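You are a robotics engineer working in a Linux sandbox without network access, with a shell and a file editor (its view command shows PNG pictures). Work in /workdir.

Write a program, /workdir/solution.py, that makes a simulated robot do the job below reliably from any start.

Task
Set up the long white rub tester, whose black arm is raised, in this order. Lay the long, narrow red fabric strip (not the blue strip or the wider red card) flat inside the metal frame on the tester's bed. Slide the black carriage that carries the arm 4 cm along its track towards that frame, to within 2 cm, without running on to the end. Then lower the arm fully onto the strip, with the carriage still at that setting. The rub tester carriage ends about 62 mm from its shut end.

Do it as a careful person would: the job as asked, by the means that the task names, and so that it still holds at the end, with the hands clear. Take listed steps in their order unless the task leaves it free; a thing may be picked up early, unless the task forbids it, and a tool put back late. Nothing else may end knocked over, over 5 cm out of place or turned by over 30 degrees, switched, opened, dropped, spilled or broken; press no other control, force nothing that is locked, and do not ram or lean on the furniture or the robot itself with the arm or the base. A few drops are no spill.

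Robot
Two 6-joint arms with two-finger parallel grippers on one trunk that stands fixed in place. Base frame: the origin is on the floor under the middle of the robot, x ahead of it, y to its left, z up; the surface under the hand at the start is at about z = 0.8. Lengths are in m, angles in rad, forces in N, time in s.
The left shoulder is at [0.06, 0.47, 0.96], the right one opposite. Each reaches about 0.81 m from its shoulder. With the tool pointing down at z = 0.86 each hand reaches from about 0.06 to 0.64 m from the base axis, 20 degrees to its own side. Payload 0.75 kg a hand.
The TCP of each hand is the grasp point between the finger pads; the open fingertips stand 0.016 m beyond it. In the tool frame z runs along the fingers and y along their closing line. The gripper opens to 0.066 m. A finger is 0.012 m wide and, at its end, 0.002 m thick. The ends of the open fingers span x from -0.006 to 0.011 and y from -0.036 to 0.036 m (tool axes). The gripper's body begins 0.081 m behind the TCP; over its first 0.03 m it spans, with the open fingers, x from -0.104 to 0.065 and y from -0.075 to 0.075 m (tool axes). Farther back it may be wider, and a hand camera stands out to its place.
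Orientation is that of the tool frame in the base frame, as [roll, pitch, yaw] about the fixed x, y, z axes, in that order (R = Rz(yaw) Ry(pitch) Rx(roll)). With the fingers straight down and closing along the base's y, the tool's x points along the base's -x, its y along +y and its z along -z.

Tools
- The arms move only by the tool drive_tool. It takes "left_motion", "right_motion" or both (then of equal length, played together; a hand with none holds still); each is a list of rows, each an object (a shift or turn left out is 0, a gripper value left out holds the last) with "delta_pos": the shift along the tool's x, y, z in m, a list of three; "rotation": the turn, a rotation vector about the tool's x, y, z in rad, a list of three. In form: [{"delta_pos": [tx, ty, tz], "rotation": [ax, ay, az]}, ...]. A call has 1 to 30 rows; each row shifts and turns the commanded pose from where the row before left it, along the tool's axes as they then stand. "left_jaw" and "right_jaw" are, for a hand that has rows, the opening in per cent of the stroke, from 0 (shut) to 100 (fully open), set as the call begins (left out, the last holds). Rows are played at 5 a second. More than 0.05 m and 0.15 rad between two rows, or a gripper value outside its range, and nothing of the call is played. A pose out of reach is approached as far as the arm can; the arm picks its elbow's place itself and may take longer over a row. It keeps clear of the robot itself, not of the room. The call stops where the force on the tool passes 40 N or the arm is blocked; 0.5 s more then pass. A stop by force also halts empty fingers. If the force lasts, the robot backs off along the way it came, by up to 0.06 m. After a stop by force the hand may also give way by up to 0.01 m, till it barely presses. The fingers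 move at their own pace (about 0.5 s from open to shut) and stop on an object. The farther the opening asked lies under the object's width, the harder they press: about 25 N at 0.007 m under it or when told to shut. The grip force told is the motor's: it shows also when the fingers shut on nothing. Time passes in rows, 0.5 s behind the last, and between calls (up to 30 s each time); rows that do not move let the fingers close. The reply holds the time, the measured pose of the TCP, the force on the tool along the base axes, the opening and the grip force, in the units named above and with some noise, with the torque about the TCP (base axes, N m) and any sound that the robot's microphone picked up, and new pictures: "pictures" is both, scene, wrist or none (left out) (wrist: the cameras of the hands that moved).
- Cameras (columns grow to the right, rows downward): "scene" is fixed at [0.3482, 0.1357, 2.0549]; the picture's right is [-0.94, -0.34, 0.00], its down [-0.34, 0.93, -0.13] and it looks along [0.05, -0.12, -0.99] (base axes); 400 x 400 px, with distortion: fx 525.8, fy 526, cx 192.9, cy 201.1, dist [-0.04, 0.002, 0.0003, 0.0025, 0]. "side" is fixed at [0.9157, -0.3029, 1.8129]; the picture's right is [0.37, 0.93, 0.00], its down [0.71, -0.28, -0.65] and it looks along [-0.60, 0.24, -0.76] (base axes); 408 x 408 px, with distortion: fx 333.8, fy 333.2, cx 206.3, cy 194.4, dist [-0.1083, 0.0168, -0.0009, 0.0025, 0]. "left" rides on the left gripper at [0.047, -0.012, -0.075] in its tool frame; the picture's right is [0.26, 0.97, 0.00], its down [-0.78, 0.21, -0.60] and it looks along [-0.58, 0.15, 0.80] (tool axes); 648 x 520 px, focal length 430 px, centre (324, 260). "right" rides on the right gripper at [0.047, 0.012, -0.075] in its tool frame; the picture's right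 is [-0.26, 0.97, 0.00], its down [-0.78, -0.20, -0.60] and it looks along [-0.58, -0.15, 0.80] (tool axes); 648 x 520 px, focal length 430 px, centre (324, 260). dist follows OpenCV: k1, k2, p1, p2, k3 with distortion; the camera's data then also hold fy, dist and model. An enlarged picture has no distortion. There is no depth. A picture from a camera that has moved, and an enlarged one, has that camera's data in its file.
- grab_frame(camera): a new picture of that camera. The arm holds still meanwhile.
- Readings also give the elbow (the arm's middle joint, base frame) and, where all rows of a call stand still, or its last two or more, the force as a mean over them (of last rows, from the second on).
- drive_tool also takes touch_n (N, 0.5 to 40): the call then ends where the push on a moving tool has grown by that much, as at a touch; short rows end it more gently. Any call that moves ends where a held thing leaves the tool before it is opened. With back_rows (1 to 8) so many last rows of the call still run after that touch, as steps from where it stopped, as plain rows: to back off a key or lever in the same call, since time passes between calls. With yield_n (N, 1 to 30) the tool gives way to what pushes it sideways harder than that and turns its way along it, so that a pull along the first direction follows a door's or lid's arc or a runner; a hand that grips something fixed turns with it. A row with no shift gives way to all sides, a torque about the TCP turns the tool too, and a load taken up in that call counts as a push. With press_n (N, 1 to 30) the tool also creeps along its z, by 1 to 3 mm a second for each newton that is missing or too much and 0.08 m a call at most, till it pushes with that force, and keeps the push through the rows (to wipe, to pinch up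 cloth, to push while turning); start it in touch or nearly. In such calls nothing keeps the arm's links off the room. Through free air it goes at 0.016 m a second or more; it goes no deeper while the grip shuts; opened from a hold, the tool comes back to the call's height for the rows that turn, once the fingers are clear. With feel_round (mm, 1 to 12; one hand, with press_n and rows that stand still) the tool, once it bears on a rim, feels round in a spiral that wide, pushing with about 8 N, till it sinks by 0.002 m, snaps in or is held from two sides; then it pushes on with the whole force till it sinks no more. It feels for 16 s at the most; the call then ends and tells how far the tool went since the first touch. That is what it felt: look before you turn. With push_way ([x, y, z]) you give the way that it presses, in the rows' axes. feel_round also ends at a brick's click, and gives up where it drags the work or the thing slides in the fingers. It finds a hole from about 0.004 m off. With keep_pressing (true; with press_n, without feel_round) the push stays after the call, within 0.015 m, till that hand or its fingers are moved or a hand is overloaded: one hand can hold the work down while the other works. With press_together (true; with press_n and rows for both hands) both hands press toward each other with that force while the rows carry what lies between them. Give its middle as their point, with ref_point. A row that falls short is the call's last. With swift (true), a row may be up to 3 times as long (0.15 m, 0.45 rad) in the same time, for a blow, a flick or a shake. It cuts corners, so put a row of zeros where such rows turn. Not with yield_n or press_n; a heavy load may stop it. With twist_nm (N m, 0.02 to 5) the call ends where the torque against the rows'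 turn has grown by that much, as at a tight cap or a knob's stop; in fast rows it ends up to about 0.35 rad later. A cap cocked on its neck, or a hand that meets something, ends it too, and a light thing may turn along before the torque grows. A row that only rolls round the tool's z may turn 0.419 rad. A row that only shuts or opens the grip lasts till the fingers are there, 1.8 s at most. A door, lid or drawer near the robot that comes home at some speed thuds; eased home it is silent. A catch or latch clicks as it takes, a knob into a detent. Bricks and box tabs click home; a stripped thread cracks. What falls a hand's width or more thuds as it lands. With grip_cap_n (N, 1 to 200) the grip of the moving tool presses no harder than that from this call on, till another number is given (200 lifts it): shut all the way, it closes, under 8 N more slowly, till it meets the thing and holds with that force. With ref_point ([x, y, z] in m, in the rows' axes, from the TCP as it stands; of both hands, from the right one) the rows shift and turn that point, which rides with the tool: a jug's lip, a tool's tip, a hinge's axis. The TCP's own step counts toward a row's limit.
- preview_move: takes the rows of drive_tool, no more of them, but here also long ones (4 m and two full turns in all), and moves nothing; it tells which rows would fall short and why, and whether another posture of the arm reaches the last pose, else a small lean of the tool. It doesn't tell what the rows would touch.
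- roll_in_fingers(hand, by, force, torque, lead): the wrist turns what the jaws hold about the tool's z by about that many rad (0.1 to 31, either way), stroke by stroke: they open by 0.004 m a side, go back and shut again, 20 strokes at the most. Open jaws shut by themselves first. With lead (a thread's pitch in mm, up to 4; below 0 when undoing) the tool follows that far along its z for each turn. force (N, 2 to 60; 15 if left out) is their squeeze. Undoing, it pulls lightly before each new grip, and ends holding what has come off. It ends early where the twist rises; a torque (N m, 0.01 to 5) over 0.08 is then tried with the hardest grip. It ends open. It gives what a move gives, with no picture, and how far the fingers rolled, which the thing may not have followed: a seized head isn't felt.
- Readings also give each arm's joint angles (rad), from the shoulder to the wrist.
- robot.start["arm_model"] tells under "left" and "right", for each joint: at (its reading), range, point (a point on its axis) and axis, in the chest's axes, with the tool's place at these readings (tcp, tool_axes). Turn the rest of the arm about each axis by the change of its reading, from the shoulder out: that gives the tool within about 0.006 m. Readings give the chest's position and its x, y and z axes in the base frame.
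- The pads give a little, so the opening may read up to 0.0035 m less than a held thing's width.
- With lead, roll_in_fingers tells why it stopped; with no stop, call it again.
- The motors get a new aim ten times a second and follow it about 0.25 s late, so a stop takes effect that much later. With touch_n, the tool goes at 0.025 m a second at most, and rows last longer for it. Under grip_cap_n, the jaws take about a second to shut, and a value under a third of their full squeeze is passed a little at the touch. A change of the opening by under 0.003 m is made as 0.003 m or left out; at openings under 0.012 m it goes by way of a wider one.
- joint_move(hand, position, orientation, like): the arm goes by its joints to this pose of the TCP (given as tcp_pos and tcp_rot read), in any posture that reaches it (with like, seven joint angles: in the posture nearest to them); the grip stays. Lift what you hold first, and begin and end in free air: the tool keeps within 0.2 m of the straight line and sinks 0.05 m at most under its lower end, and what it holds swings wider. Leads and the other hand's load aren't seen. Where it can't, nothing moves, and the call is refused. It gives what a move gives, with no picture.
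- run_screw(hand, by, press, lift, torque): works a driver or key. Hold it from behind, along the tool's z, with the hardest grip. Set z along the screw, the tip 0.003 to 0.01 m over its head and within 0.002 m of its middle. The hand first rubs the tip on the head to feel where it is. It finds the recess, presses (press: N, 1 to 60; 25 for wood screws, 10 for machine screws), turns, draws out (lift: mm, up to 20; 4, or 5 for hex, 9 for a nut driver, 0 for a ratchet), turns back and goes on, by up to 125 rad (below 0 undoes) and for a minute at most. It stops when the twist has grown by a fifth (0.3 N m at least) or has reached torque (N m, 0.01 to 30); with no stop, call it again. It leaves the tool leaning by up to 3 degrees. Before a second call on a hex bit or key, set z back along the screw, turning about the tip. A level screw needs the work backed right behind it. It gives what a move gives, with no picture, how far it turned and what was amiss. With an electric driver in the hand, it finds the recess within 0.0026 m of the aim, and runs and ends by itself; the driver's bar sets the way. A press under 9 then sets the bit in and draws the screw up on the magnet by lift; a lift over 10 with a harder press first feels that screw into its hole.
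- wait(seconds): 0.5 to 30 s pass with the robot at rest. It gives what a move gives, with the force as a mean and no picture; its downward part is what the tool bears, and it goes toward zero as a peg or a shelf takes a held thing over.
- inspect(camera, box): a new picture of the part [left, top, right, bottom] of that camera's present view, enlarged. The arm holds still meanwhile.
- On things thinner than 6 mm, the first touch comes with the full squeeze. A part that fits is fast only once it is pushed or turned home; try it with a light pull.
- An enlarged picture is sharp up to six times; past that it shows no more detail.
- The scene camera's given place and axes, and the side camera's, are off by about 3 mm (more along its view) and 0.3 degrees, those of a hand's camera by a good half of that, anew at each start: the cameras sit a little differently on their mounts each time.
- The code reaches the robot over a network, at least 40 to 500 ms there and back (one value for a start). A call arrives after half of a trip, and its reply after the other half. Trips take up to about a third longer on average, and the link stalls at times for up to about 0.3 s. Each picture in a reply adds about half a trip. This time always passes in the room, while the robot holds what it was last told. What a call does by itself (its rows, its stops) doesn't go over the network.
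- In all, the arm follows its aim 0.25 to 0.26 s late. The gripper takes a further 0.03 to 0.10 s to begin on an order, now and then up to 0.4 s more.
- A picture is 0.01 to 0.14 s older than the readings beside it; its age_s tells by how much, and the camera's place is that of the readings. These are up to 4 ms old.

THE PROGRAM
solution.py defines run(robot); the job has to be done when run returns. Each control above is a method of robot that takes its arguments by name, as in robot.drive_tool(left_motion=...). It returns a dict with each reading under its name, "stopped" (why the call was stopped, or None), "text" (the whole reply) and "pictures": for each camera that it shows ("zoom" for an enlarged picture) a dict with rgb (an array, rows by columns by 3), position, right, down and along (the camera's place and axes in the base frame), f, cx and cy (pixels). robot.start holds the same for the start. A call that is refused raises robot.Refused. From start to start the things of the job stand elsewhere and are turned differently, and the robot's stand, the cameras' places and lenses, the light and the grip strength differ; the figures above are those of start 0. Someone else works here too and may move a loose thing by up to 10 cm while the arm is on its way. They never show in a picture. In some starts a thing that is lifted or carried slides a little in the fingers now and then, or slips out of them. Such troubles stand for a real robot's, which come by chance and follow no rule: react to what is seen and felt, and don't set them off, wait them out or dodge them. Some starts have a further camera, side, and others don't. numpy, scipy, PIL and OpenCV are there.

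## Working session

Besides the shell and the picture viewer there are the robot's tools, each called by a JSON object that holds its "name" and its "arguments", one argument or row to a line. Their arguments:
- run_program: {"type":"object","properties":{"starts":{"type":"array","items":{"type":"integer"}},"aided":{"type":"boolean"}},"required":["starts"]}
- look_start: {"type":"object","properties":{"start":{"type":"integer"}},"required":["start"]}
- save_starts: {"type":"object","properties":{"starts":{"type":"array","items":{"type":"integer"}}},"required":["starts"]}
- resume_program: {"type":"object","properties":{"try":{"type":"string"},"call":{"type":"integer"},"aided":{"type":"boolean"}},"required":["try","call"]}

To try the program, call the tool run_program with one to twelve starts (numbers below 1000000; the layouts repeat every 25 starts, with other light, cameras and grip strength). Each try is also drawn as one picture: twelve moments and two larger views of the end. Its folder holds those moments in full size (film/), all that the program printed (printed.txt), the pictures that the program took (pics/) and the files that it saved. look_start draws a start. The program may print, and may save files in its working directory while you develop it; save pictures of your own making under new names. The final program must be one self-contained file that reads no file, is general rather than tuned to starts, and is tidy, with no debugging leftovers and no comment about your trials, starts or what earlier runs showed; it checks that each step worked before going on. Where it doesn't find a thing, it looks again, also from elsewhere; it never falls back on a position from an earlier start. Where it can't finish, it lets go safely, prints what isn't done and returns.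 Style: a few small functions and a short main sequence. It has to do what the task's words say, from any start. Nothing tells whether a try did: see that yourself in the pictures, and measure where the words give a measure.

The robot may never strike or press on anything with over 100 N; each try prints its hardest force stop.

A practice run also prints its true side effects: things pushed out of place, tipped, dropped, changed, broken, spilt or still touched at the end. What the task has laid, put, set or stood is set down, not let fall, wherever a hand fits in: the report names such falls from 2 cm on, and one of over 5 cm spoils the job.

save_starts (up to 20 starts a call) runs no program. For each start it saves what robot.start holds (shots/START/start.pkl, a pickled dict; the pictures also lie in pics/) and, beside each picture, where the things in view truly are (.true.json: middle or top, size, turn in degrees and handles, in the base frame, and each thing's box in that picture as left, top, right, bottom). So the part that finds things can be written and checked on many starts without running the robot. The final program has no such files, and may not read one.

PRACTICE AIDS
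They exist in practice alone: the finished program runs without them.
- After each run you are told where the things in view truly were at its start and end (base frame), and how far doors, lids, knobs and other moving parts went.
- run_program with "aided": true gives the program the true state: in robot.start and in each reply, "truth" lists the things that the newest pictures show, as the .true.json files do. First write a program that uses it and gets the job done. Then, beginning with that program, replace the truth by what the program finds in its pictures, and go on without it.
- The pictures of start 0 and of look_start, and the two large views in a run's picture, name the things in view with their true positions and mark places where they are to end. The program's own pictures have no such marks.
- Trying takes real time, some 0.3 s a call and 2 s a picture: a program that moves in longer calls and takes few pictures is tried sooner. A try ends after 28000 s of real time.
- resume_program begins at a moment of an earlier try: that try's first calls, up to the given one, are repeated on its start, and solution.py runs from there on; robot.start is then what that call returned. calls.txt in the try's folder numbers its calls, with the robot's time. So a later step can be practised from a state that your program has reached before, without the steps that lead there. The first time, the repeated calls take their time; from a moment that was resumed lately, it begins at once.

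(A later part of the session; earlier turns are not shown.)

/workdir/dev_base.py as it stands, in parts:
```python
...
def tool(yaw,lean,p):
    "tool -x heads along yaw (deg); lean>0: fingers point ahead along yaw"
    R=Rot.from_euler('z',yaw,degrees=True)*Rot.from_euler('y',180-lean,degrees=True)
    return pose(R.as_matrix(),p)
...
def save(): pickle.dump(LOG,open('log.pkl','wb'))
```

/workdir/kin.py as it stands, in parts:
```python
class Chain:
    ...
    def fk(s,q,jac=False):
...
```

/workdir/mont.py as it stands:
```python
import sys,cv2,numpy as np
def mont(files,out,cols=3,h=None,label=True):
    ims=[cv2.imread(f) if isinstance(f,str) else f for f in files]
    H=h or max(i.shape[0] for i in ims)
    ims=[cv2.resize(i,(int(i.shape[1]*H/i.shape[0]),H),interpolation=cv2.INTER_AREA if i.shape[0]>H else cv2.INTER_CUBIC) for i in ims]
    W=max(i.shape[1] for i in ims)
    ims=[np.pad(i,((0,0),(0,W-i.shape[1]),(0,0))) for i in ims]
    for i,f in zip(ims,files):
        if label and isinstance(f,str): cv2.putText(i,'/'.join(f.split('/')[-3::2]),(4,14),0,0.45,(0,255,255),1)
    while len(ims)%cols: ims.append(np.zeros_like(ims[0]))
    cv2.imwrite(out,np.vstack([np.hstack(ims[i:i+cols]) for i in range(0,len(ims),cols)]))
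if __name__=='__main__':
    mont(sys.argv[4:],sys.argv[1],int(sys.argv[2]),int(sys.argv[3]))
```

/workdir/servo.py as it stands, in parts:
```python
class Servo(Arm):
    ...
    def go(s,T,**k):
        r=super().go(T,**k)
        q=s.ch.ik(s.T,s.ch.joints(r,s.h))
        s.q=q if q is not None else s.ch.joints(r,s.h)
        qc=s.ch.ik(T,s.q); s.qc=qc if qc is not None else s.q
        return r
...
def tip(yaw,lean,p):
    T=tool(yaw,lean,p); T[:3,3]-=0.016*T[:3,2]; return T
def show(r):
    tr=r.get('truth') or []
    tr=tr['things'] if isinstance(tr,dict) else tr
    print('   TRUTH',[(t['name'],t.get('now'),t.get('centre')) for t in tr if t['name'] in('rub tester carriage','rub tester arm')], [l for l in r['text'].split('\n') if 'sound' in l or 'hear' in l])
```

```bash
cd /workdir; cat runs/007_start0/printed.txt | cut -c1-220
```

```text
 right t 3.5 cmd [ 0.5 -0.2  1. ] err [-1.2 -3.9 -1.1] [-0.7  0.3 -0.4] F [-19.1, -7.7, -6.0] w 0.066 0.1 None
 right t 5.7 cmd [ 0.5489 -0.1322  0.9224] err [-2.  -4.2 -3.7] [-1.   0.3  0.3] F [-23.7, -13.2, -1.6] w 0.066 0.0 None
     d [  4.36  20.03 -19.26   0.06  -2.79   3.13] left [-0.04  0.24 -0.58  0.13 -0.39  0.04] lag [-0.08 -0.24  0.88 -0.68  0.19 -0.24] miss [-3.1 -1.4 -1.3] [-0.4  0.6  0.2]
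 right t 7.2 cmd [ 0.5534 -0.1329  0.9235] err [-0.8 -1.1 -3.2] [-0.9  0.3  0.3] F [-7.0, -2.3, 2.0] w 0.066 0.0 None
     d [-0.04  0.24 -0.58  0.13 -0.39  0.04] left [ 0.   -0.67  1.31  0.15 -0.46 -0.39] lag [ 0.12  0.43 -0.43 -0.69  0.65  0.19] miss [2.6 1.  0.3] [-0.  -0.1 -0.2]
 right t 8.7 cmd [ 0.5508 -0.1344  0.9299] err [ -0.4  -0.9 -13.4] [-1.2  1.4  0.3] F [13.5, 7.6, 2.6] w 0.066 0.0 None
     d [ 0.   -0.67  1.31  0.15 -0.46 -0.39] left [ 0.06 -0.61  0.51 -0.   -0.39 -0.07] lag [ 0.06  1.81 -1.11 -0.54  1.04  0.27] miss [ 0.4 -0.3 -3.5] [-0.2  0.4  0. ]
 right t 10.2 cmd [ 0.5495 -0.133   0.9334] err [  0.7  -2.5 -18.2] [-1.4  1.8  0.2] F [24.0, 12.0, 2.1] w 0.066 0.0 None
     d [ 0.06 -0.61  0.51 -0.   -0.39 -0.07] left [ 0.07 -0.58  0.2  -0.04 -0.13  0.05] lag [-0.15  2.39 -1.31 -0.51  1.17  0.15] miss [ 0.2 -0.5 -4.8] [-0.2  0.4  0. ]
 right t 11.7 cmd [ 0.5487 -0.1326  0.9381] err [  0.5  -2.3 -25.4] [-1.7  2.1  0.2] F [29.5, 13.3, 0.3] w 0.066 0.0 None
     d [ 0.07 -0.58  0.2  -0.04 -0.13  0.05] left [-0.07 -0.53 -0.34  0.04  0.33  0.09] lag [-0.08  2.92 -0.97 -0.58  0.71  0.11] miss [-0.8  0.1 -7.3] [-0.3  0.4  0. ]
 right t 13.4 cmd [ 0.5543 -0.138   0.8995] err [0.3 1.1 2.9] [-0.3 -0.4  0.2] F [5.6, 3.3, 6.2] w 0.066 0.0 None
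     d [-0.39  0.71  1.21  0.45 -2.11 -1.39] left [-0.1   0.53 -0.53  0.41  0.95  0.07] lag [ 0.22 -0.1  -0.45 -0.51  0.23  0.2 ] miss [1.6 0.1 2.4] [-0.  -1.  -0.1]
 right t 15.0 cmd [ 0.5537 -0.1377  0.8974] err [-0.3  0.2 -0.9] [-0.5 -0.1  0.1] F [-17.5, -7.5, 0.3] w 0.066 0.1 None
     d [-0.1   0.53 -0.53  0.41  0.95  0.07] left [ 0.04 -0.2  -0.28  0.01  0.42  0.1 ] lag [ 0.18  0.1  -0.15 -0.51  0.08  0.17] miss [ 0.4 -0.5 -3.5] [-0.1  0.  -0.1]
 right t 16.7 cmd [ 0.5555 -0.1366  0.93  ] err [ -2.9  -1.3 -27.4] [-1.6  2.5  0.1] F [8.9, 5.1, -5.2] w 0.066 0.0 None
     d [ 0.04 -0.2  -0.28  0.01  0.42  0.1 ] left [ 0.11  0.28 -0.04 -0.11 -0.3   0.03] lag [ 0.11  2.64 -0.1  -0.39  0.39  0.24] miss [-0.4 -0.9  2.6] [0.1 0.1 0. ]
 right t 18.2 cmd [ 0.5523 -0.1349  0.901 ] err [ 0.9 -3.1  0.1] [-0.5  0.  -0. ] F [-15.0, -8.4, 1.1] w 0.066 0.0 None
     d [ 0.11  0.28 -0.04 -0.11 -0.3   0.03] left [ 0.1   0.09  0.06  0.01 -0.21  0.18] lag [-0.18  0.01 -0.2  -0.52  0.43  0.09] miss [ 0.2 -1.   1.1] [-0.  -0.   0.1]
 right t 19.7 cmd [ 0.5523 -0.1338  0.9002] err [ 0.4 -2.4  0.2] [-0.7  0.1  0.1] F [-13.4, -8.1, 1.4] w 0.066 0.1 None
     d [ 0.1   0.09  0.06  0.01 -0.21  0.18] left [-0.12 -0.07  0.25  0.17 -0.19  0.02] lag [-0.06  0.09 -0.4  -0.67  0.62  0.26] miss [-0.3  0.8  0.4] [-0.1 -0.1  0.2]
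 right t 21.2 cmd [ 0.5516 -0.1311  0.9207] err [  0.9  -3.  -22. ] [-1.7  2.   0.3] F [28.0, 12.8, -0.1] w 0.066 0.1 None
     d [ 0.3  -0.2   1.46  0.25 -1.34 -0.04] left [ 0.09 -0.25  1.19  0.22 -0.7   0.01] lag [-0.15  2.89 -1.63 -0.74  1.32  0.21] miss [ 2.5 -0.1  3.7] [-0.  -0.3  0.2]
 right t 22.7 cmd [ 0.5492 -0.131   0.9169] err [ -0.3  -2.8 -24.2] [-1.4  1.9  0.1] F [20.1, 9.9, -3.1] w 0.066 0.0 None
     d [ 0.09 -0.25  1.19  0.22 -0.7   0.01] left [-0.    0.36 -1.22 -0.39  1.06  0.29] lag [-0.14  2.53 -0.41 -0.34  0.26 -0.07] miss [-1.1  0.2 -2.3] [ 0.3 -0.1 -0.2]
 right t 24.2 cmd [ 0.5502 -0.1327  0.8954] err [ 0.6 -2.4 -3.1] [-0.5  0.3 -0.1] F [-20.5, -10.8, -1.7] w 0.066 0.0 None
     d [-0.    0.36 -1.22 -0.39  1.06  0.29] left [-0.01 -0.26  0.1   0.49  0.07 -0.39] lag [-0.13  0.35 -0.2  -0.39  0.32  0.16] miss [ 0.8 -1.1 -2.7] [-0.5  0.  -0.3]
 right t 25.7 cmd [ 0.5506 -0.1311  0.9193] err [ -1.6  -3.3 -26.3] [-1.8  2.6 -0. ] F [-3.1, 0.1, -7.0] w 0.066 0.0 None
     d [-0.01 -0.26  0.1   0.49  0.07 -0.39] left [-0.06 -0.31  0.31  0.26 -0.53 -0.26] lag [-0.09  2.84 -0.72 -0.6   0.92  0.46] miss [-1.  -0.4 -2. ] [-0.4  0.4  0.1]
 right t 27.3 cmd [ 0.551  -0.1337  0.9209] err [ -1.9  -0.3 -25.3] [-1.5  2.3  0.2] F [24.7, 12.6, -2.0] w 0.066 0.1 None
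     d [-0.06 -0.31  0.31  0.26 -0.53 -0.26] left [ 0.04  0.02  0.06 -0.21 -0.33  0.17] lag [ 0.14  2.82 -0.77 -0.4   0.6   0.29] miss [-0.9  0.   0.6] [0.1 0.2 0.2]
 right t 28.8 cmd [ 0.5491 -0.1326  0.9254] err [ -1.   -2.9 -26.5] [-1.5  2.1 -0.2] F [7.3, 4.2, -5.6] w 0.066 0.0 None
     d [ 0.17 -0.13 -0.33 -1.14  0.85 -0.1 ] left [-0.05  0.38 -0.38 -0.03  0.44  0.09] lag [-0.09  2.44  0.18 -0.36 -0.12  0.1 ] miss [0.1 0.5 1.9] [ 0.2 -0.4 -0. ]
 right t 30.3 cmd [ 0.5489 -0.1358  0.9021] err [-1.3 -0.1 -2.8] [-0.5  0.1 -0. ] F [-17.6, -7.6, -1.2] w 0.066 0.1 None
     d [-0.05  0.38 -0.38 -0.03  0.44  0.09] left [-0.04  0.35 -0.23  0.02  0.09 -0.02] lag [ 0.18 -0.    0.41 -0.41 -0.21  0.21] miss [-0.4  0.1  2.3] [ 0.1 -0.2 -0. ]
 right t 31.9 cmd [ 0.5494 -0.1355  0.8998] err [-1.7 -0.7 -1.8] [-0.4  0.1  0. ] F [-19.8, -9.0, -0.3] w 0.066 0.1 None
     d [-0.04  0.35 -0.23  0.02  0.09 -0.02] left [ 0.01  0.21 -0.22 -0.04  0.08  0.1 ] lag [ 0.13 -0.22  0.63 -0.34 -0.2   0.09] miss [-0.3 -0.2  1. ] [ 0.1 -0.1  0. ]
 right t 33.4 cmd [ 0.55   -0.1352  0.8989] err [-1.1 -0.6 -1.8] [-0.4 -0.  -0. ] F [-17.5, -8.0, -0.2] w 0.066 0.1 None
     d [ 0.01  0.21 -0.22 -0.04  0.08  0.1 ] left [ 0.02 -0.07  0.13  0.01  0.12  0.06] lag [ 0.13 -0.15  0.5  -0.4  -0.25  0.13] miss [0.9 0.2 0.1] [ 0.1 -0.2 -0. ]
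 right t 36.1 cmd [ 0.4  -0.3   1.05] err [ 5.7  1.9 -7.9] [-0.5  0.6  0.6] F [14.7, 5.9, 2.5] w 0.066 0.1 None
 left t 39.9 cmd [0.555  0.3692 0.9731] err [-1.9  1.2 -1. ] [0.5 0.3 0.4] F [-16.1, -0.6, -2.1] w 0.0 19.8 None
 left t 42.0 cmd [0.5513 0.3279 0.9104] err [-0.5  1.9  0.6] [ 0.3 -0.3  0.3] F [3.3, 1.4, 4.6] w 0.0 19.0 None
     d [  4.6    3.79   5.4    2.15 -10.02  -2.42] left [-0.02  0.48 -1.19  0.14  0.31  0.24] lag [-0.1  -0.48  0.59 -0.24 -0.51 -0.04] miss [-4.2  0.6 -2.1] [ 0.2  0.3 -0.1]
 left t 43.6 cmd [0.5575 0.3281 0.9104] err [-2.9  0.8 -2.2] [ 0.2  0.5 -0.1] F [-16.6, 1.5, 0.7] w 0.0 19.9 None
     d [-0.02  0.48 -1.19  0.14  0.31  0.24] left [-0.1  -0.36 -0.28  0.12  0.45 -0.24] lag [-0.02 -0.13  0.58 -0.22  0.05  0.04] miss [-0.4 -0.3 -4.9] [0.2 0.4 0.3]
 left t 45.4 cmd [0.559  0.3298 0.9268] err [ -2.7  -0.2 -17.1] [0.4 1.9 0. ] F [-3.9, -1.2, -5.5] w 0.0 19.8 None
     d [-0.1  -0.36 -0.28  0.12  0.45 -0.24] left [-0.02 -0.41  0.12  0.16  0.36 -0.14] lag [ 0.14  1.61  0.46 -0.26 -0.3   0.11] miss [ 1.3  0.4 -3.4] [0.2 0.1 0.2]
 left t 47.1 cmd [0.5581 0.3292 0.9308] err [ -2.4   0.3 -18.9] [0.5 2.1 0.1] F [-2.5, -0.8, -7.4] w 0.0 20.1 None
     d [-0.02 -0.41  0.12  0.16  0.36 -0.14] left [ 0.01 -0.23  0.2   0.11  0.   -0.26] lag [ 0.11  1.84  0.39 -0.35 -0.31  0.22] miss [ 0.7  0.3 -1.2] [0.1 0.2 0.2]
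 left t 48.8 cmd [0.5573 0.3293 0.9318] err [ -1.4   0.4 -19. ] [0.5 2.2 0.2] F [1.7, -0.7, -6.3] w 0.0 19.8 None
     d [ 0.01 -0.23  0.2   0.11  0.   -0.26] left [ 0.03 -0.24  0.41  0.16 -0.22 -0.36] lag [ 0.09  2.08 -0.02 -0.4  -0.08  0.47] miss [ 0.9  0.5 -0.3] [0.1 0.2 0.1]
 left t 50.8 cmd [0.553  0.3172 0.8947] err [2.7 2.8 2.1] [ 0.3 -0.1 -0.1] F [3.8, 0.3, 5.3] w 0.0 19.3 None
     d [ 1.19  1.21  1.52  0.82 -2.91 -1.1 ] left [ 0.15 -0.38  0.97  0.13 -1.13  0.25] lag [-0.25  0.25 -0.99 -0.48  0.62  0.22] miss [0.7 0.8 1.7] [-0.1  0.2 -0.7]
 left t 52.5 cmd [0.554  0.3166 0.9089] err [ -0.4   3.1 -17.8] [ 0.5  2.1 -0.1] F [20.3, -0.1, -2.1] w 0.0 19.2 None
     d [ 0.15 -0.37  0.97  0.13 -1.13  0.25] left [-0.01 -0.26 -0.27  0.18  0.1  -0.11] lag [-0.24  2.34 -0.72 -0.53  0.52  0.15] miss [-1.4  0.5 -4. ] [0.2 0.5 0.1]
 left t 54.2 cmd [0.5611 0.3157 0.919 ] err [ -3.4   2.9 -20.9] [ 0.7  2.6 -0.1] F [1.0, -0.4, -7.0] w 0.0 19.9 None
     d [-0.01 -0.26 -0.27  0.18  0.1  -0.11] left [-0.1   0.17  0.36  0.1   0.32 -0.1 ] lag [-0.16  2.18  0.1  -0.58  0.31  0.13] miss [ 2.7 -0.6  3. ] [ 0.1 -0.7  0.1]
 left t 55.8 cmd [0.5514 0.3192 0.8947] err [ 2.6 -0.3  1.9] [ 0.5 -0.5 -0.2] F [0.9, -1.2, 4.5] w 0.0 19.6 None
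     d [-0.1   0.17  0.36  0.1   0.32 -0.1 ] left [-0.03  0.11  0.1   0.09 -0.43 -0.23] lag [ 0.17  0.13 -0.82 -0.57  0.13  0.27] miss [-1.  -0.3  1.5] [-0.   0.3 -0.1]
 left t 57.5 cmd [0.5536 0.3197 0.8929] err [1.  0.1 1.3] [ 0.3  0.2 -0.3] F [-0.1, -0.5, 5.7] w 0.0 19.6 None
     d [-0.03  0.11  0.1   0.09 -0.43 -0.23] left [ 0.08 -0.12  0.02  0.01 -0.16 -0.22] lag [ 0.06  0.25 -0.84 -0.49  0.68  0.44] miss [-0.4  0.6 -0.9] [-0.   0.4  0.2]
 left t 59.8 cmd [0.5577 0.3063 0.8987] err [-2.4  2.4 -3.5] [ 0.4  0.8 -0.2] F [-15.0, 2.0, 0.6] w 0.0 19.9 None
     d [ 1.23  0.04 -0.26  0.1  -0.71  0.76] left [-0.09  0.05 -0.03  0.09  0.2  -0.04] lag [-0.15  0.24  0.13 -0.48  0.49  0.18] miss [ 0.3 -0.5  0.1] [ 0.1 -0.2  0. ]
   TRUTH [('rub tester carriage', 0.0216, [0.558, 0.271, 0.878]), ('rub tester arm', 49.2, [0.55, 0.132, 1.066])] []
 left t 61.9 cmd [0.5574 0.2965 0.899 ] err [ 0.   4.9 -1.2] [0.7 0.3 0.3] F [-12.7, 4.4, 1.4] w 0.0 19.6 None
     d [ 1.05  0.25 -0.38  0.15 -0.33  0.97] left [ 0.18  0.27  0.17  0.26  0.26 -0.3 ] lag [-0.33 -0.01 -0.04 -0.83  0.23  0.48] miss [2.4 2.2 2.7] [ 0.2 -0.5  0.5]
   TRUTH [('rub tester carriage', 0.0226, [0.558, 0.27, 0.878]), ('rub tester arm', 49.2, [0.55, 0.131, 1.066])] []
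 left t 64.3 cmd [0.5549 0.2843 0.8963] err [-0.1  5.8 -1.4] [ 0.8  0.  -0. ] F [-12.2, 5.0, 2.3] w 0.0 19.5 None
     d [ 1.32  0.5  -0.25  0.3  -0.24  0.73] left [ 0.07  0.08 -0.13  0.1   0.05  0.46] lag [-0.4  -0.09  0.1  -0.93  0.18  0.01] miss [-0.2  0.9 -0.2] [ 0.1 -0.3 -0.3]
   TRUTH [('rub tester carriage', 0.034, [0.558, 0.258, 0.878]), ('rub tester arm', 49.2, [0.55, 0.12, 1.066])] []
 left t 66.6 cmd [0.5549 0.2736 0.8963] err [-0.2  6.6 -2.4] [0.8 0.3 0. ] F [-15.3, 4.7, 0.5] w 0.0 19.6 None
     d [ 1.2   0.35 -0.62  0.12 -0.42  1.51] left [ 0.09 -0.14  0.05  0.12 -0.18 -0.07] lag [-0.48  0.05  0.05 -0.93  0.36  0.09] miss [-0.3  1.  -1.2] [0.1 0.3 0. ]
   TRUTH [('rub tester carriage', 0.0438, [0.558, 0.249, 0.878]), ('rub tester arm', 49.2, [0.55, 0.11, 1.066])] []
 left t 68.9 cmd [0.555  0.2629 0.8973] err [-0.3  5.8 -2.3] [0.7 0.6 0. ] F [-14.8, 6.4, 0.6] w 0.0 20.0 None
     d [ 1.22  0.17 -0.51  0.12 -0.63  0.99] left [-0.04 -0.15  0.24  0.04 -0.32 -0.25] lag [-0.45  0.2  -0.19 -0.85  0.68  0.34] miss [-0.3 -0.5 -0.1] [-0.   0.3 -0. ]
   TRUTH [('rub tester carriage', 0.0553, [0.558, 0.237, 0.878]), ('rub tester arm', 49.2, [0.55, 0.098, 1.066])] []
 left t 71.0 cmd [0.5552 0.2534 0.8974] err [-1.   5.2 -1.8] [0.7 0.8 0.1] F [-13.8, 4.8, 1.8] w 0.0 19.5 None
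     d [ 1.08  0.2  -0.39  0.02 -0.74  0.84] left [-0.07  0.1  -0.08 -0.   -0.07 -0.22] lag [-0.38  0.1  -0.11 -0.83  0.75  0.55] miss [-0.8 -0.6  0.5] [-0.   0.2  0.1]
   TRUTH [('rub tester carriage', 0.0653, [0.558, 0.227, 0.878]), ('rub tester arm', 49.2, [0.55, 0.088, 1.066])] []
 left t 73.1 cmd [0.555  0.3392 0.9431] err [ -1.6  -1.3 -20.4] [0.2 2.4 0.1] F [1.4, -0.4, -7.4] w 0.0 19.9 None
   TRUTH [('rub tester carriage', 0.0651, [0.558, 0.227, 0.878]), ('rub tester arm', 49.2, [0.55, 0.088, 1.066])] []
```

```bash
cd /workdir; cat > exp.py <<'E'
def run(robot):
    import pickle
    st=robot.start
    L=Servo(robot,'left')
    def P(th,r=0.25,up=0.006):
        t=np.radians(th); return np.array([0.562,0.227-r*np.cos(t)+up*np.sin(t)-0.012,0.904+r*np.sin(t)+up*np.cos(t)])
    L.go(tip(-60,45,[0.5,0.33,1.05]),jaw=0)
    L.go(tip(-35,65,[0.47,0.22,1.16]),pic='both')
    L.go(tip(-35,65,P(58)),pic='both'); show(L.r)
    for th in (52,48,44,40,30,20,10,5,0,-3):
        L.go(tip(-35,65,P(th)),step=0.01,still=3,pic='both'); show(L.r)
        if th==40:
            L.go(tip(-35,65,P(50)),step=0.01,still=8,pic='both'); show(L.r)
    L.go(tip(-35,65,P(20)),pic='both'); show(L.r)
    save()
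E
cat dev_base.py kin.py servo.py exp.py > solution.py
```

```text
(no output)
```

{"name": "resume_program", "arguments": {
  "try": "007_start0",
  "call": 39,
  "aided": true
}}

```text
start 0: the program ran to its end; ended at 113 s after 15 calls; force stops 0; side effects: none; picture: runs/008_start0/film.png
truly, at the start (base frame, m): rub specimen middle [0.39, -0.074, 0.803], turned 0.0 degrees; rub tester bed top [0.55, -0.135, 0.862], turned -90.0 degrees; rub tester carriage middle [0.558, 0.271, 0.878], slid to 0.0216 (shut 0.0, open 0.102); rub tester arm middle [0.55, 0.132, 1.066], turned to 49.2 degrees (shut -1.0, open 50.0); rub specimen middle [0.37, 0.238, 0.803], turned 90.0 degrees
truly, at the end (base frame, m): rub specimen middle [0.39, -0.074, 0.803], turned 0.0 degrees; rub tester bed top [0.55, -0.135, 0.862], turned -90.0 degrees; rub tester carriage middle [0.558, 0.208, 0.878], slid to 0.0841 (shut 0.0, open 0.102); rub tester arm middle [0.55, -0.005, 0.902], turned to -0.6 degrees (shut -1.0, open 50.0); rub tester crank middle [0.64, 0.099, 1.008], turned to 133.0 degrees (shut 0.0, open 360.0); rub tester middle [0.577, 0.057, 0.895], turned -90.0 degrees; rub tester counter zero button middle [0.503, 0.139, 0.843], slid to -0.0 (shut 0.0, open 0.003); shoulder pad middle [0.69, 0.063, 0.806]; shoulder pad middle [0.69, -0.127, 0.806]; brass eyelet middle [0.65, -0.28, 0.802], turned 90.0 degrees; needle detector sense dial middle [0.859, -0.062, 0.872], turned to 0.0 degrees (shut 0.0, open 60.0); brass eyelet middle [0.65, -0.37, 0.802], turned 90.0 degrees; rub specimen middle [0.37, 0.238, 0.803], turned 90.0 degrees; shade card middle [0.68, 0.26, 0.802], turned -90.0 degrees; brass eyelet middle [0.68, -0.325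, 0.802], turned 90.0 degrees; leather tab middle [0.64, -0.48, 0.802], turned -90.0 degrees
truly, parts that move: rub tester carriage slides from 0 (shut) to 102 (open) mm: 21.6 at the start, 21.6 to 84.5 on the way, 84.1 at the end; rub tester arm turns from -1 (shut) to 50 (open) degrees: 49.2 at the start, -0.6 to 49.2 on the way, -0.6 at the end; rub tester crank turns from 0 (shut) to 360 (open) degrees: 55.1 at the start, 55.1 to 133 on the way, 133 at the end; needle detector sense dial turns from 0 (shut) to 60 (open) degrees: 0 at the start, 0 to 0 on the way, 0 at the end; eyelet press ram slides from 0 (shut) to 42 (open) mm: -0 at the start, -0 to -0 on the way, -0 at the end; needle detector power switch turns from -7 (shut) to 7 (open) degrees: -7 at the start, -7 to -7 on the way, -7 at the end; rub tester counter zero button slides from 0 (shut) to 3 (open) mm: -0 at the start, -0 to -0 on the way, -0 at the end
] F [-9.3, 11.0, 1.0] w 0.0 19.2 None
   TRUTH [('rub tester carriage', 0.0741, [0.558, 0.218, 0.878]), ('rub tester arm', 48.7, [0.55, 0.078, 1.065])] []
 left t 87.2 cmd [0.5501 0.0477 1.0887] err [-5.2  4.7 16.5] [ 0.9 -2.1  0.3] F [-9.0, 12.0, -1.3] w 0.0 19.8 None
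   TRUTH [('rub tester carriage', 0.0805, [0.558, 0.212, 0.878]), ('rub tester arm', 45.0, [0.55, 0.061, 1.056])] []
 left t 89.5 cmd [0.5501 0.0357 1.0761] err [-5.1  4.  15.4] [ 0.9 -2.1  0.2] F [-6.5, 8.6, -0.1] w 0.0 19.8 None
   TRUTH [('rub tester carriage', 0.0845, [0.558, 0.208, 0.878]), ('rub tester arm', -0.6, [0.55, -0.005, 0.902])] []
 left t 93.4 cmd [0.5501 0.0672 1.1061] err [-3.4 -3.6 -1.9] [ 1.6 -1.1 -0.4] F [12.3, -13.2, -0.1] w 0.0 19.6 None
   TRUTH [('rub tester carriage', 0.0844, [0.558, 0.208, 0.878]), ('rub tester arm', -0.6, [0.55, -0.005, 0.902])] []
 left t 97.1 cmd [0.5501 0.0098 1.041 ] err [-3.2  4.8 15.5] [ 0.9 -2.1  0.3] F [-10.6, 13.5, 1.5] w 0.0 19.7 None
   TRUTH [('rub tester carriage', 0.0844, [0.558, 0.208, 0.878]), ('rub tester arm', -0.6, [0.55, -0.005, 0.902])] []
 left t 99.9 cmd [ 0.5501 -0.0096  1.0019] err [-0.6  5.2 15.2] [ 1.  -2.2  0.3] F [-9.4, 13.0, 3.9] w 0.0 19.6 None
   TRUTH [('rub tester carriage', 0.0844, [0.558, 0.208, 0.878]), ('rub tester arm', -0.6, [0.55, -0.005, 0.902])] []
 left t 102.8 cmd [ 0.5501 -0.0218  0.9601] err [ 1.6  5.4 16.3] [ 0.9 -2.3  0.2] F [-8.0, 9.0, 6.0] w 0.0 19.6 None
   TRUTH [('rub tester carriage', 0.0844, [0.558, 0.208, 0.878]), ('rub tester arm', -0.6, [0.55, -0.005, 0.902])] []
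 left t 105.2 cmd [ 0.5501 -0.0252  0.9385] err [ 3.1  4.2 18.6] [ 0.6 -2.5  0.3] F [-4.1, 3.8, 5.1] w 0.0 19.5 None
   TRUTH [('rub tester carriage', 0.0844, [0.558, 0.208, 0.878]), ('rub tester arm', -0.6, [0.55, -0.005, 0.902])] []
 left t 107.8 cmd [ 0.5501 -0.0267  0.9168] err [ 4.1  3.4 21.8] [ 0.3 -2.7  0.2] F [0.6, -1.0, 3.9] w 0.0 19.6 None
   TRUTH [('rub tester carriage', 0.0844, [0.558, 0.208, 0.878]), ('rub tester arm', -0.6, [0.55, -0.005, 0.902])] []
 left t 110.1 cmd [ 0.5501 -0.0267  0.9037] err [ 3.5  2.9 21.5] [ 0.3 -2.8  0.1] F [1.8, -1.5, 3.5] w 0.0 19.7 None
   TRUTH [('rub tester carriage', 0.0844, [0.558, 0.208, 0.878]), ('rub tester arm', -0.6, [0.55, -0.005, 0.902])] []
 left t 112.2 cmd [ 0.5501 -0.0096  1.0019] err [ -3.    0.3 -11.9] [ 2.5 -0.9 -0.5] F [0.8, -0.2, -6.1] w 0.0 19.5 None
   TRUTH [('rub tester carriage', 0.0841, [0.558, 0.208, 0.878]), ('rub tester arm', -0.6, [0.55, -0.005, 0.902])] []
```

```bash
cd /workdir; head -14 runs/008_start0/printed.txt | cut -c1-200; python3 -c "
import pickle
for tag,h,T,r in pickle.load(open('runs/008_start0/log.pkl','rb'))[3:9]:
    print([l for l in r['text'].split('\n') if not l.startswith(('left_','right_','chest'))], [k for k in r if not k.startswith(('left_','right_','chest'))])
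"; ls runs/008_start0/pics | grep png | tr '\n' ' '; cd runs/008_start0/pics; python3 ../../../mont.py ../../../v/a.png 4 400 $(ls *_left.png | sed -n '3,10p') $(ls *_side.png | sed -n '4,7p')
```

```text
 left t 75.6 cmd [0.4943 0.3398 1.0613] err [-0.7  4.3  7.2] [ 0.4 -1.1 -0.3] F [14.4, 1.0, 3.3] w 0.0 19.0 None
 left t 77.7 cmd [0.4581 0.2283 1.1668] err [-3.4  1.5  2.9] [ 0.8 -0.8 -0.1] F [7.5, -4.0, 2.6] w 0.0 19.5 None
 left t 80.2 cmd [0.5501 0.0959 1.126 ] err [-7.3  4.2 16.1] [ 0.6 -2.2  0. ] F [-10.4, 10.9, -6.1] w 0.0 19.7 None
   TRUTH [('rub tester carriage', 0.0651, [0.558, 0.227, 0.878]), ('rub tester arm', 49.2, [0.55, 0.089, 1.066])] []
 left t 82.7 cmd [0.5501 0.0741 1.1115] err [-6.9  3.9 14. ] [ 0.9 -2.   0.1] F [-11.1, 12.0, -3.5] w 0.0 19.6 None
   TRUTH [('rub tester carriage', 0.0651, [0.558, 0.227, 0.878]), ('rub tester arm', 49.2, [0.55, 0.089, 1.066])] []
 left t 84.9 cmd [0.5501 0.0605 1.1006] err [-5.1  6.7 20.4] [ 0.7 -2.5  0.4] F [-9.3, 11.0, 1.0] w 0.0 19.2 None
   TRUTH [('rub tester carriage', 0.0741, [0.558, 0.218, 0.878]), ('rub tester arm', 48.7, [0.55, 0.078, 1.065])] []
 left t 87.2 cmd [0.5501 0.0477 1.0887] err [-5.2  4.7 16.5] [ 0.9 -2.1  0.3] F [-9.0, 12.0, -1.3] w 0.0 19.8 None
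   TRUTH [('rub tester carriage', 0.0805, [0.558, 0.212, 0.878]), ('rub tester arm', 45.0, [0.55, 0.061, 1.056])] []
 left t 89.5 cmd [0.5501 0.0357 1.0761] err [-5.1  4.  15.4] [ 0.9 -2.1  0.2] F [-6.5, 8.6, -0.1] w 0.0 19.8 None
   TRUTH [('rub tester carriage', 0.0845, [0.558, 0.208, 0.878]), ('rub tester arm', -0.6, [0.55, -0.005, 0.902])] []
 left t 93.4 cmd [0.5501 0.0672 1.1061] err [-3.4 -3.6 -1.9] [ 1.6 -1.1 -0.4] F [12.3, -13.2, -0.1] w 0.0 19.6 None
   TRUTH [('rub tester carriage', 0.0844, [0.558, 0.208, 0.878]), ('rub tester arm', -0.6, [0.55, -0.005, 0.902])] []
['t: 82.7', "left joints allow a turn about the tool's z of: [3.316, -2.618]"] ['stopped', 'text', 't', "left joints allow a turn about the tool's z of", 'truth', 'pictures']
['t: 84.9', "left joints allow a turn about the tool's z of: [3.491, -2.618]"] ['stopped', 'text', 't', "left joints allow a turn about the tool's z of", 'truth', 'pictures']
['t: 87.2', "left joints allow a turn about the tool's z of: [3.491, -2.618]"] ['stopped', 'text', 't', "left joints allow a turn about the tool's z of", 'truth', 'pictures']
['t: 89.5', "left joints allow a turn about the tool's z of: [3.665, -2.443]"] ['stopped', 'text', 't', "left joints allow a turn about the tool's z of", 'truth', 'pictures']
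['t: 93.4', "left joints allow a turn about the tool's z of: [3.316, -2.618]"] ['stopped', 'text', 't', "left joints allow a turn about the tool's z of", 'truth', 'pictures']
['t: 97.1', "left joints allow a turn about the tool's z of: [3.84, -2.269]"] ['stopped', 'text', 't', "left joints allow a turn about the tool's z of", 'truth', 'pictures']
052_left.png 052_scene.png 054_left.png 054_scene.png 055_left.png 055_scene.png 056_left.png 056_scene.png 057_left.png 057_scene.png 058_left.png 058_scene.png 059_left.png 059_scene.png 060_left.png 060_scene.png 061_left.png 061_scene.png 062_left.png 062_scene.png 063_left.png 063_scene.png 064_left.png 064_scene.png 065_left.png 065_scene.png 066_left.png 066_scene.png 067_left.png 067_scene.png ls: cannot access '*_side.png': No such file or directory
```

View /workdir/v/a.png

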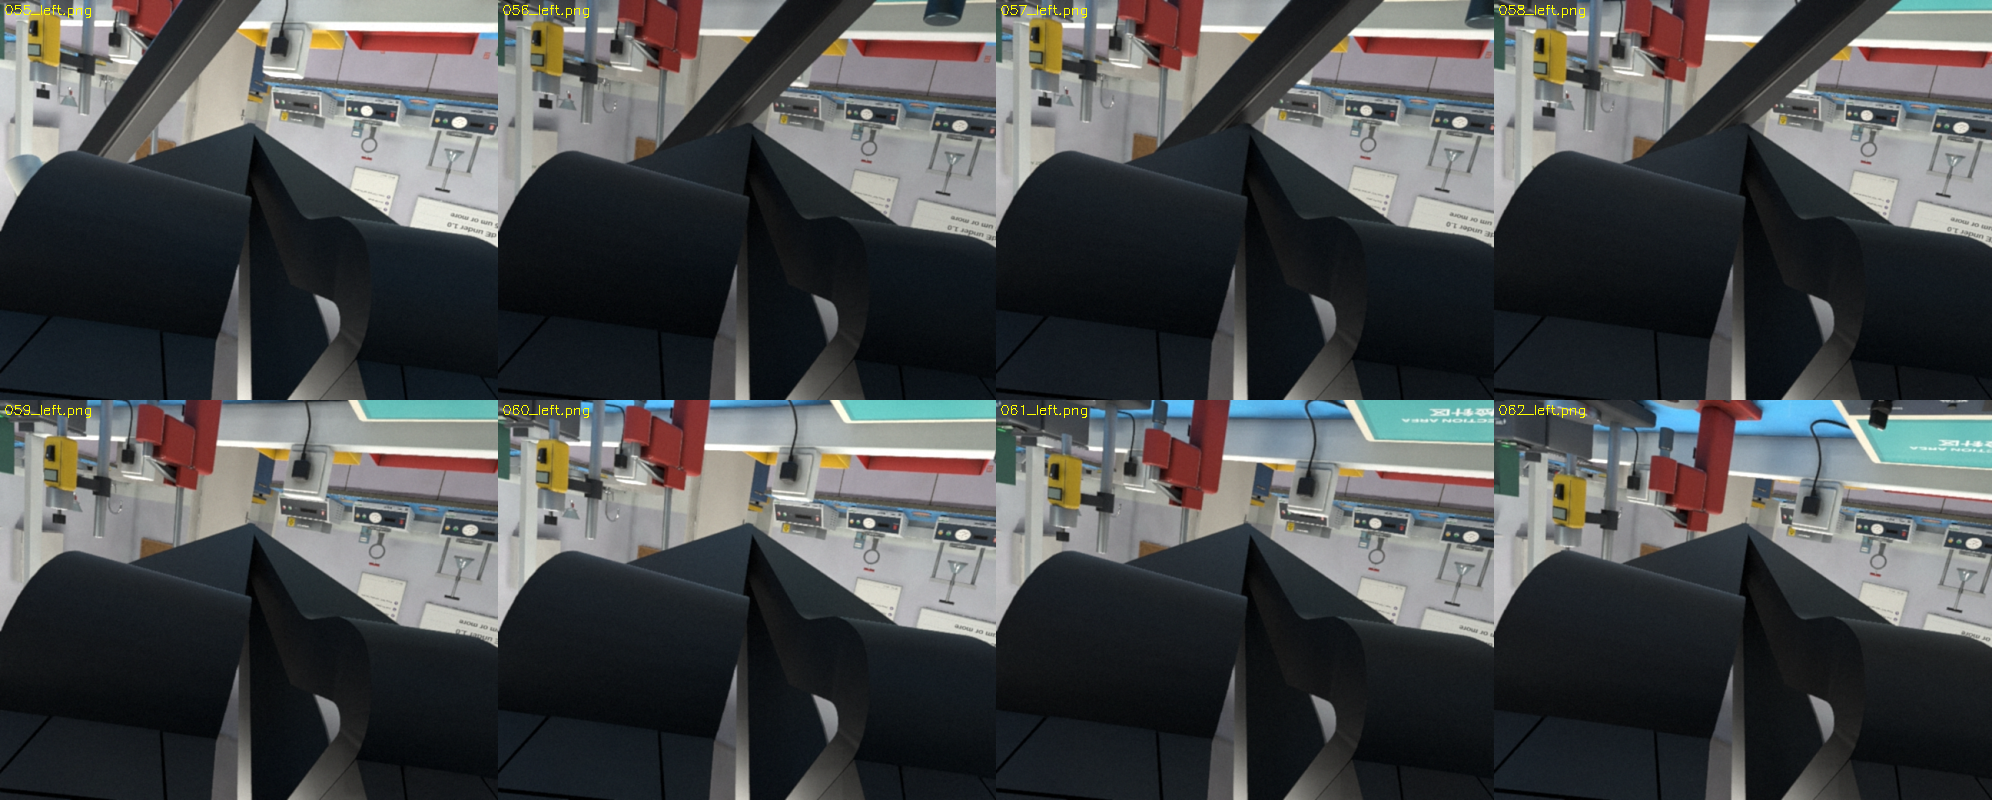

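```bash
cd /workdir; cat > exp.py <<'E'
import io,contextlib
def run(robot):
    R=Servo(robot,'right')
    out=[]
    with contextlib.redirect_stdout(io.StringIO()):
        R.go(tool(90,28,[0.5,-0.2,1.03]),still=2)
        R.go(tool(90,28,[0.55,-0.135,0.96]),step=0.015,still=3)
        q0=R.qc.copy()
        for j,amp,n in ((0,0.1,4),(1,0.35,6),(2,0.3,5),(3,0.2,4),(4,0.25,5),(5,0.2,4)):
            seq=list(range(1,n+1))+list(range(n-1,-n-1,-1))+list(range(-n+1,1))
            for k in seq:
                q=q0.copy(); q[j]+=np.radians(amp*k-(1.0 if j==1 and 0 else 0))
                R.go(R.ch.fk(q),still=1)
                out.append((j,np.degrees(R.qc-q0),np.degrees(R.q-q0),R.r['t']))
    pickle.dump(out,open('id.pkl','wb'))
E
cat dev_base.py kin.py servo.py exp.py > solution.py
```

```text
(no output)
```

{"name": "run_program", "arguments": {
  "starts": [1,2,3]
}}

```text
start 1: the program ran to its end; ended at 133 s after 114 calls; force stops 0; side effects: none; picture: runs/009_start1/film.png
truly, at the start (base frame, m): rub specimen middle [0.352, -0.139, 0.803], turned -79.0 degrees; rub tester bed top [0.55, -0.135, 0.862], turned -90.0 degrees; rub tester carriage middle [0.558, 0.271, 0.878], slid to 0.0216 (shut 0.0, open 0.102); rub tester arm middle [0.55, 0.132, 1.066], turned to 49.2 degrees (shut -1.0, open 50.0)
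truly, at the end (base frame, m): rub specimen middle [0.352, -0.139, 0.803], turned -79.0 degrees; rub tester bed top [0.55, -0.135, 0.862], turned -90.0 degrees; rub tester carriage middle [0.558, 0.271, 0.878], slid to 0.0216 (shut 0.0, open 0.102); rub tester arm middle [0.55, 0.132, 1.066], turned to 49.2 degrees (shut -1.0, open 50.0); shoulder pad middle [0.69, -0.127, 0.806]; rub tester middle [0.577, 0.057, 0.895], turned -90.0 degrees; rub tester crank middle [0.643, 0.064, 1.008], turned to 55.1 degrees (shut 0.0, open 360.0); brass eyelet middle [0.68, -0.325, 0.802], turned 90.0 degrees; shoulder pad middle [0.69, 0.063, 0.806]; rub tester counter zero button middle [0.503, 0.139, 0.843], slid to -0.0 (shut 0.0, open 0.003); rub specimen middle [0.37, 0.053, 0.803], turned 90.0 degrees; brass eyelet middle [0.65, -0.37, 0.802], turned 90.0 degrees; needle detector sense dial middle [0.859, -0.062, 0.872], turned to 0.0 degrees (shut 0.0, open 60.0); leather tab middle [0.64, -0.48, 0.802], turned -90.0 degrees; eyelet press ram middle [0.87, -0.37, 0.937], slid to -0.0 (shut 0.0, open 0.042); leather tab middle [0.71, -0.48, 0.802], turned -90.0 degrees
truly, parts that move: rub tester carriage slides from 0 (shut) to 102 (open) mm: 21.6 at the start, 21.6 to 21.6 on the way, 21.6 at the end; rub tester arm turns from -1 (shut) to 50 (open) degrees: 49.2 at the start, 49.2 to 49.2 on the way, 49.2 at the end; rub tester crank turns from 0 (shut) to 360 (open) degrees: 55.1 at the start, 55.1 to 55.1 on the way, 55.1 at the end; needle detector sense dial turns from 0 (shut) to 60 (open) degrees: 0 at the start, 0 to 0 on the way, 0 at the end; eyelet press ram slides from 0 (shut) to 42 (open) mm: -0 at the start, -0 to -0 on the way, -0 at the end; needle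 detector power switch turns from -7 (shut) to 7 (open) degrees: -7 at the start, -7 to -7 on the way, -7 at the end; rub tester counter zero button slides from 0 (shut) to 3 (open) mm: -0 at the start, -0 to -0 on the way, -0 at the end

start 2: the program ran to its end; ended at 130 s after 114 calls; force stops 0; side effects: none; picture: runs/009_start2/film.png
truly, at the start (base frame, m): rub specimen middle [0.377, -0.124, 0.803], turned 62.0 degrees; rub tester bed top [0.55, -0.135, 0.862], turned -90.0 degrees; rub tester carriage middle [0.558, 0.271, 0.878], slid to 0.0216 (shut 0.0, open 0.102); rub tester arm middle [0.55, 0.132, 1.066], turned to 49.2 degrees (shut -1.0, open 50.0)
truly, at the end (base frame, m): rub specimen middle [0.377, -0.124, 0.803], turned 62.0 degrees; rub tester bed top [0.55, -0.135, 0.862], turned -90.0 degrees; rub tester carriage middle [0.558, 0.271, 0.878], slid to 0.0216 (shut 0.0, open 0.102); rub tester arm middle [0.55, 0.132, 1.066], turned to 49.2 degrees (shut -1.0, open 50.0); shoulder pad middle [0.69, -0.127, 0.806]; rub tester middle [0.577, 0.057, 0.895], turned -90.0 degrees; brass eyelet middle [0.65, -0.28, 0.802], turned 90.0 degrees; rub tester crank middle [0.643, 0.064, 1.008], turned to 55.1 degrees (shut 0.0, open 360.0); brass eyelet middle [0.68, -0.325, 0.802], turned 90.0 degrees; shoulder pad middle [0.69, 0.063, 0.806]; brass eyelet middle [0.65, -0.37, 0.802], turned 90.0 degrees; rub tester counter zero button middle [0.503, 0.139, 0.843], slid to -0.0 (shut 0.0, open 0.003); needle detector sense dial middle [0.859, -0.062, 0.872], turned to 0.0 degrees (shut 0.0, open 60.0); leather tab middle [0.64, -0.48, 0.802], turned -90.0 degrees; rub specimen middle [0.418, 0.2, 0.803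], turned 90.0 degrees; leather tab middle [0.71, -0.48, 0.802], turned -90.0 degrees
truly, parts that move: rub tester carriage slides from 0 (shut) to 102 (open) mm: 21.6 at the start, 21.6 to 21.6 on the way, 21.6 at the end; rub tester arm turns from -1 (shut) to 50 (open) degrees: 49.2 at the start, 49.2 to 49.2 on the way, 49.2 at the end; rub tester crank turns from 0 (shut) to 360 (open) degrees: 55.1 at the start, 55.1 to 55.1 on the way, 55.1 at the end; needle detector sense dial turns from 0 (shut) to 60 (open) degrees: 0 at the start, 0 to 0 on the way, 0 at the end; eyelet press ram slides from 0 (shut) to 42 (open) mm: -0 at the start, -0 to -0 on the way, -0 at the end; rub tester counter zero button slides from 0 (shut) to 3 (open) mm: -0 at the start, -0 to -0 on the way, -0 at the end

start 3: the program ran to its end; ended at 138 s after 114 calls; force stops 0; side effects: none; picture: runs/009_start3/film.png
truly, at the start (base frame, m): rub specimen middle [0.378, -0.199, 0.803], turned -165.0 degrees; rub tester bed top [0.55, -0.135, 0.862], turned -90.0 degrees; rub tester carriage middle [0.558, 0.271, 0.878], slid to 0.0216 (shut 0.0, open 0.102); rub tester arm middle [0.55, 0.132, 1.066], turned to 49.2 degrees (shut -1.0, open 50.0)
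truly, at the end (base frame, m): rub specimen middle [0.378, -0.199, 0.803], turned -165.0 degrees; rub tester bed top [0.55, -0.135, 0.862], turned -90.0 degrees; rub tester carriage middle [0.558, 0.271, 0.878], slid to 0.0216 (shut 0.0, open 0.102); rub tester arm middle [0.55, 0.132, 1.066], turned to 49.2 degrees (shut -1.0, open 50.0); shoulder pad middle [0.69, -0.127, 0.806]; rub tester middle [0.577, 0.057, 0.895], turned -90.0 degrees; brass eyelet middle [0.65, -0.28, 0.802], turned 90.0 degrees; rub tester crank middle [0.643, 0.064, 1.008], turned to 55.1 degrees (shut 0.0, open 360.0); brass eyelet middle [0.68, -0.325, 0.802], turned 90.0 degrees; shoulder pad middle [0.69, 0.063, 0.806]; brass eyelet middle [0.65, -0.37, 0.802], turned 90.0 degrees; rub tester counter zero button middle [0.503, 0.139, 0.843], slid to -0.0 (shut 0.0, open 0.003); needle detector sense dial middle [0.859, -0.062, 0.872], turned to 0.0 degrees (shut 0.0, open 60.0); rub specimen middle [0.37, 0.121, 0.803], turned 90.0 degrees; leather tab middle [0.64, -0.48, 0.802], turned -90.0 degrees; eyelet press ram middle [0.87, -0.37, 0.937], slid to -0.0 (shut 0.0, open 0.042)
truly, parts that move: rub tester carriage slides from 0 (shut) to 102 (open) mm: 21.6 at the start, 21.6 to 21.6 on the way, 21.6 at the end; rub tester arm turns from -1 (shut) to 50 (open) degrees: 49.2 at the start, 49.2 to 49.2 on the way, 49.2 at the end; rub tester crank turns from 0 (shut) to 360 (open) degrees: 55.1 at the start, 55.1 to 55.1 on the way, 55.1 at the end; eyelet press ram slides from 0 (shut) to 42 (open) mm: -0 at the start, -0 to -0 on the way, -0 at the end; needle detector sense dial turns from 0 (shut) to 60 (open) degrees: 0 at the start, 0 to 0 on the way, 0 at the end; rub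 tester counter zero button slides from 0 (shut) to 3 (open) mm: -0 at the start, -0 to -0 on the way, -0 at the end
```

```bash
cd /workdir; python3 - <<'E'
import pickle,numpy as np,cv2
try:
    import matplotlib; print('mpl')
except Exception as e: print(e)
im=np.full((3*420,1800,3),255,np.uint8)
cols=[(255,0,0),(0,0,255),(0,160,0),(200,0,200),(0,150,220),(100,100,100)]
for r,n in enumerate((1,2,3)):
    o=pickle.load(open(f'runs/009_start{n}/id.pkl','rb'))
    for y in range(-2,3): cv2.line(im,(0,r*420+210-y*90),(1800,r*420+210-y*90),(220,220,220),1)
    C=np.array([a[1] for a in o]);M=np.array([a[2] for a in o]);x=np.arange(len(o))*15+20
    for j in range(6):
        cv2.polylines(im,[np.c_[x,r*420+210-M[:,j]*90].astype(np.int32)],False,cols[j],2,cv2.LINE_AA)
        cv2.polylines(im,[np.c_[x,r*420+210-C[:,j]*90].astype(np.int32)],False,cols[j],1,cv2.LINE_AA)
cv2.imwrite('v/a.png',im)
E
```

```text
No module named 'matplotlib'
```

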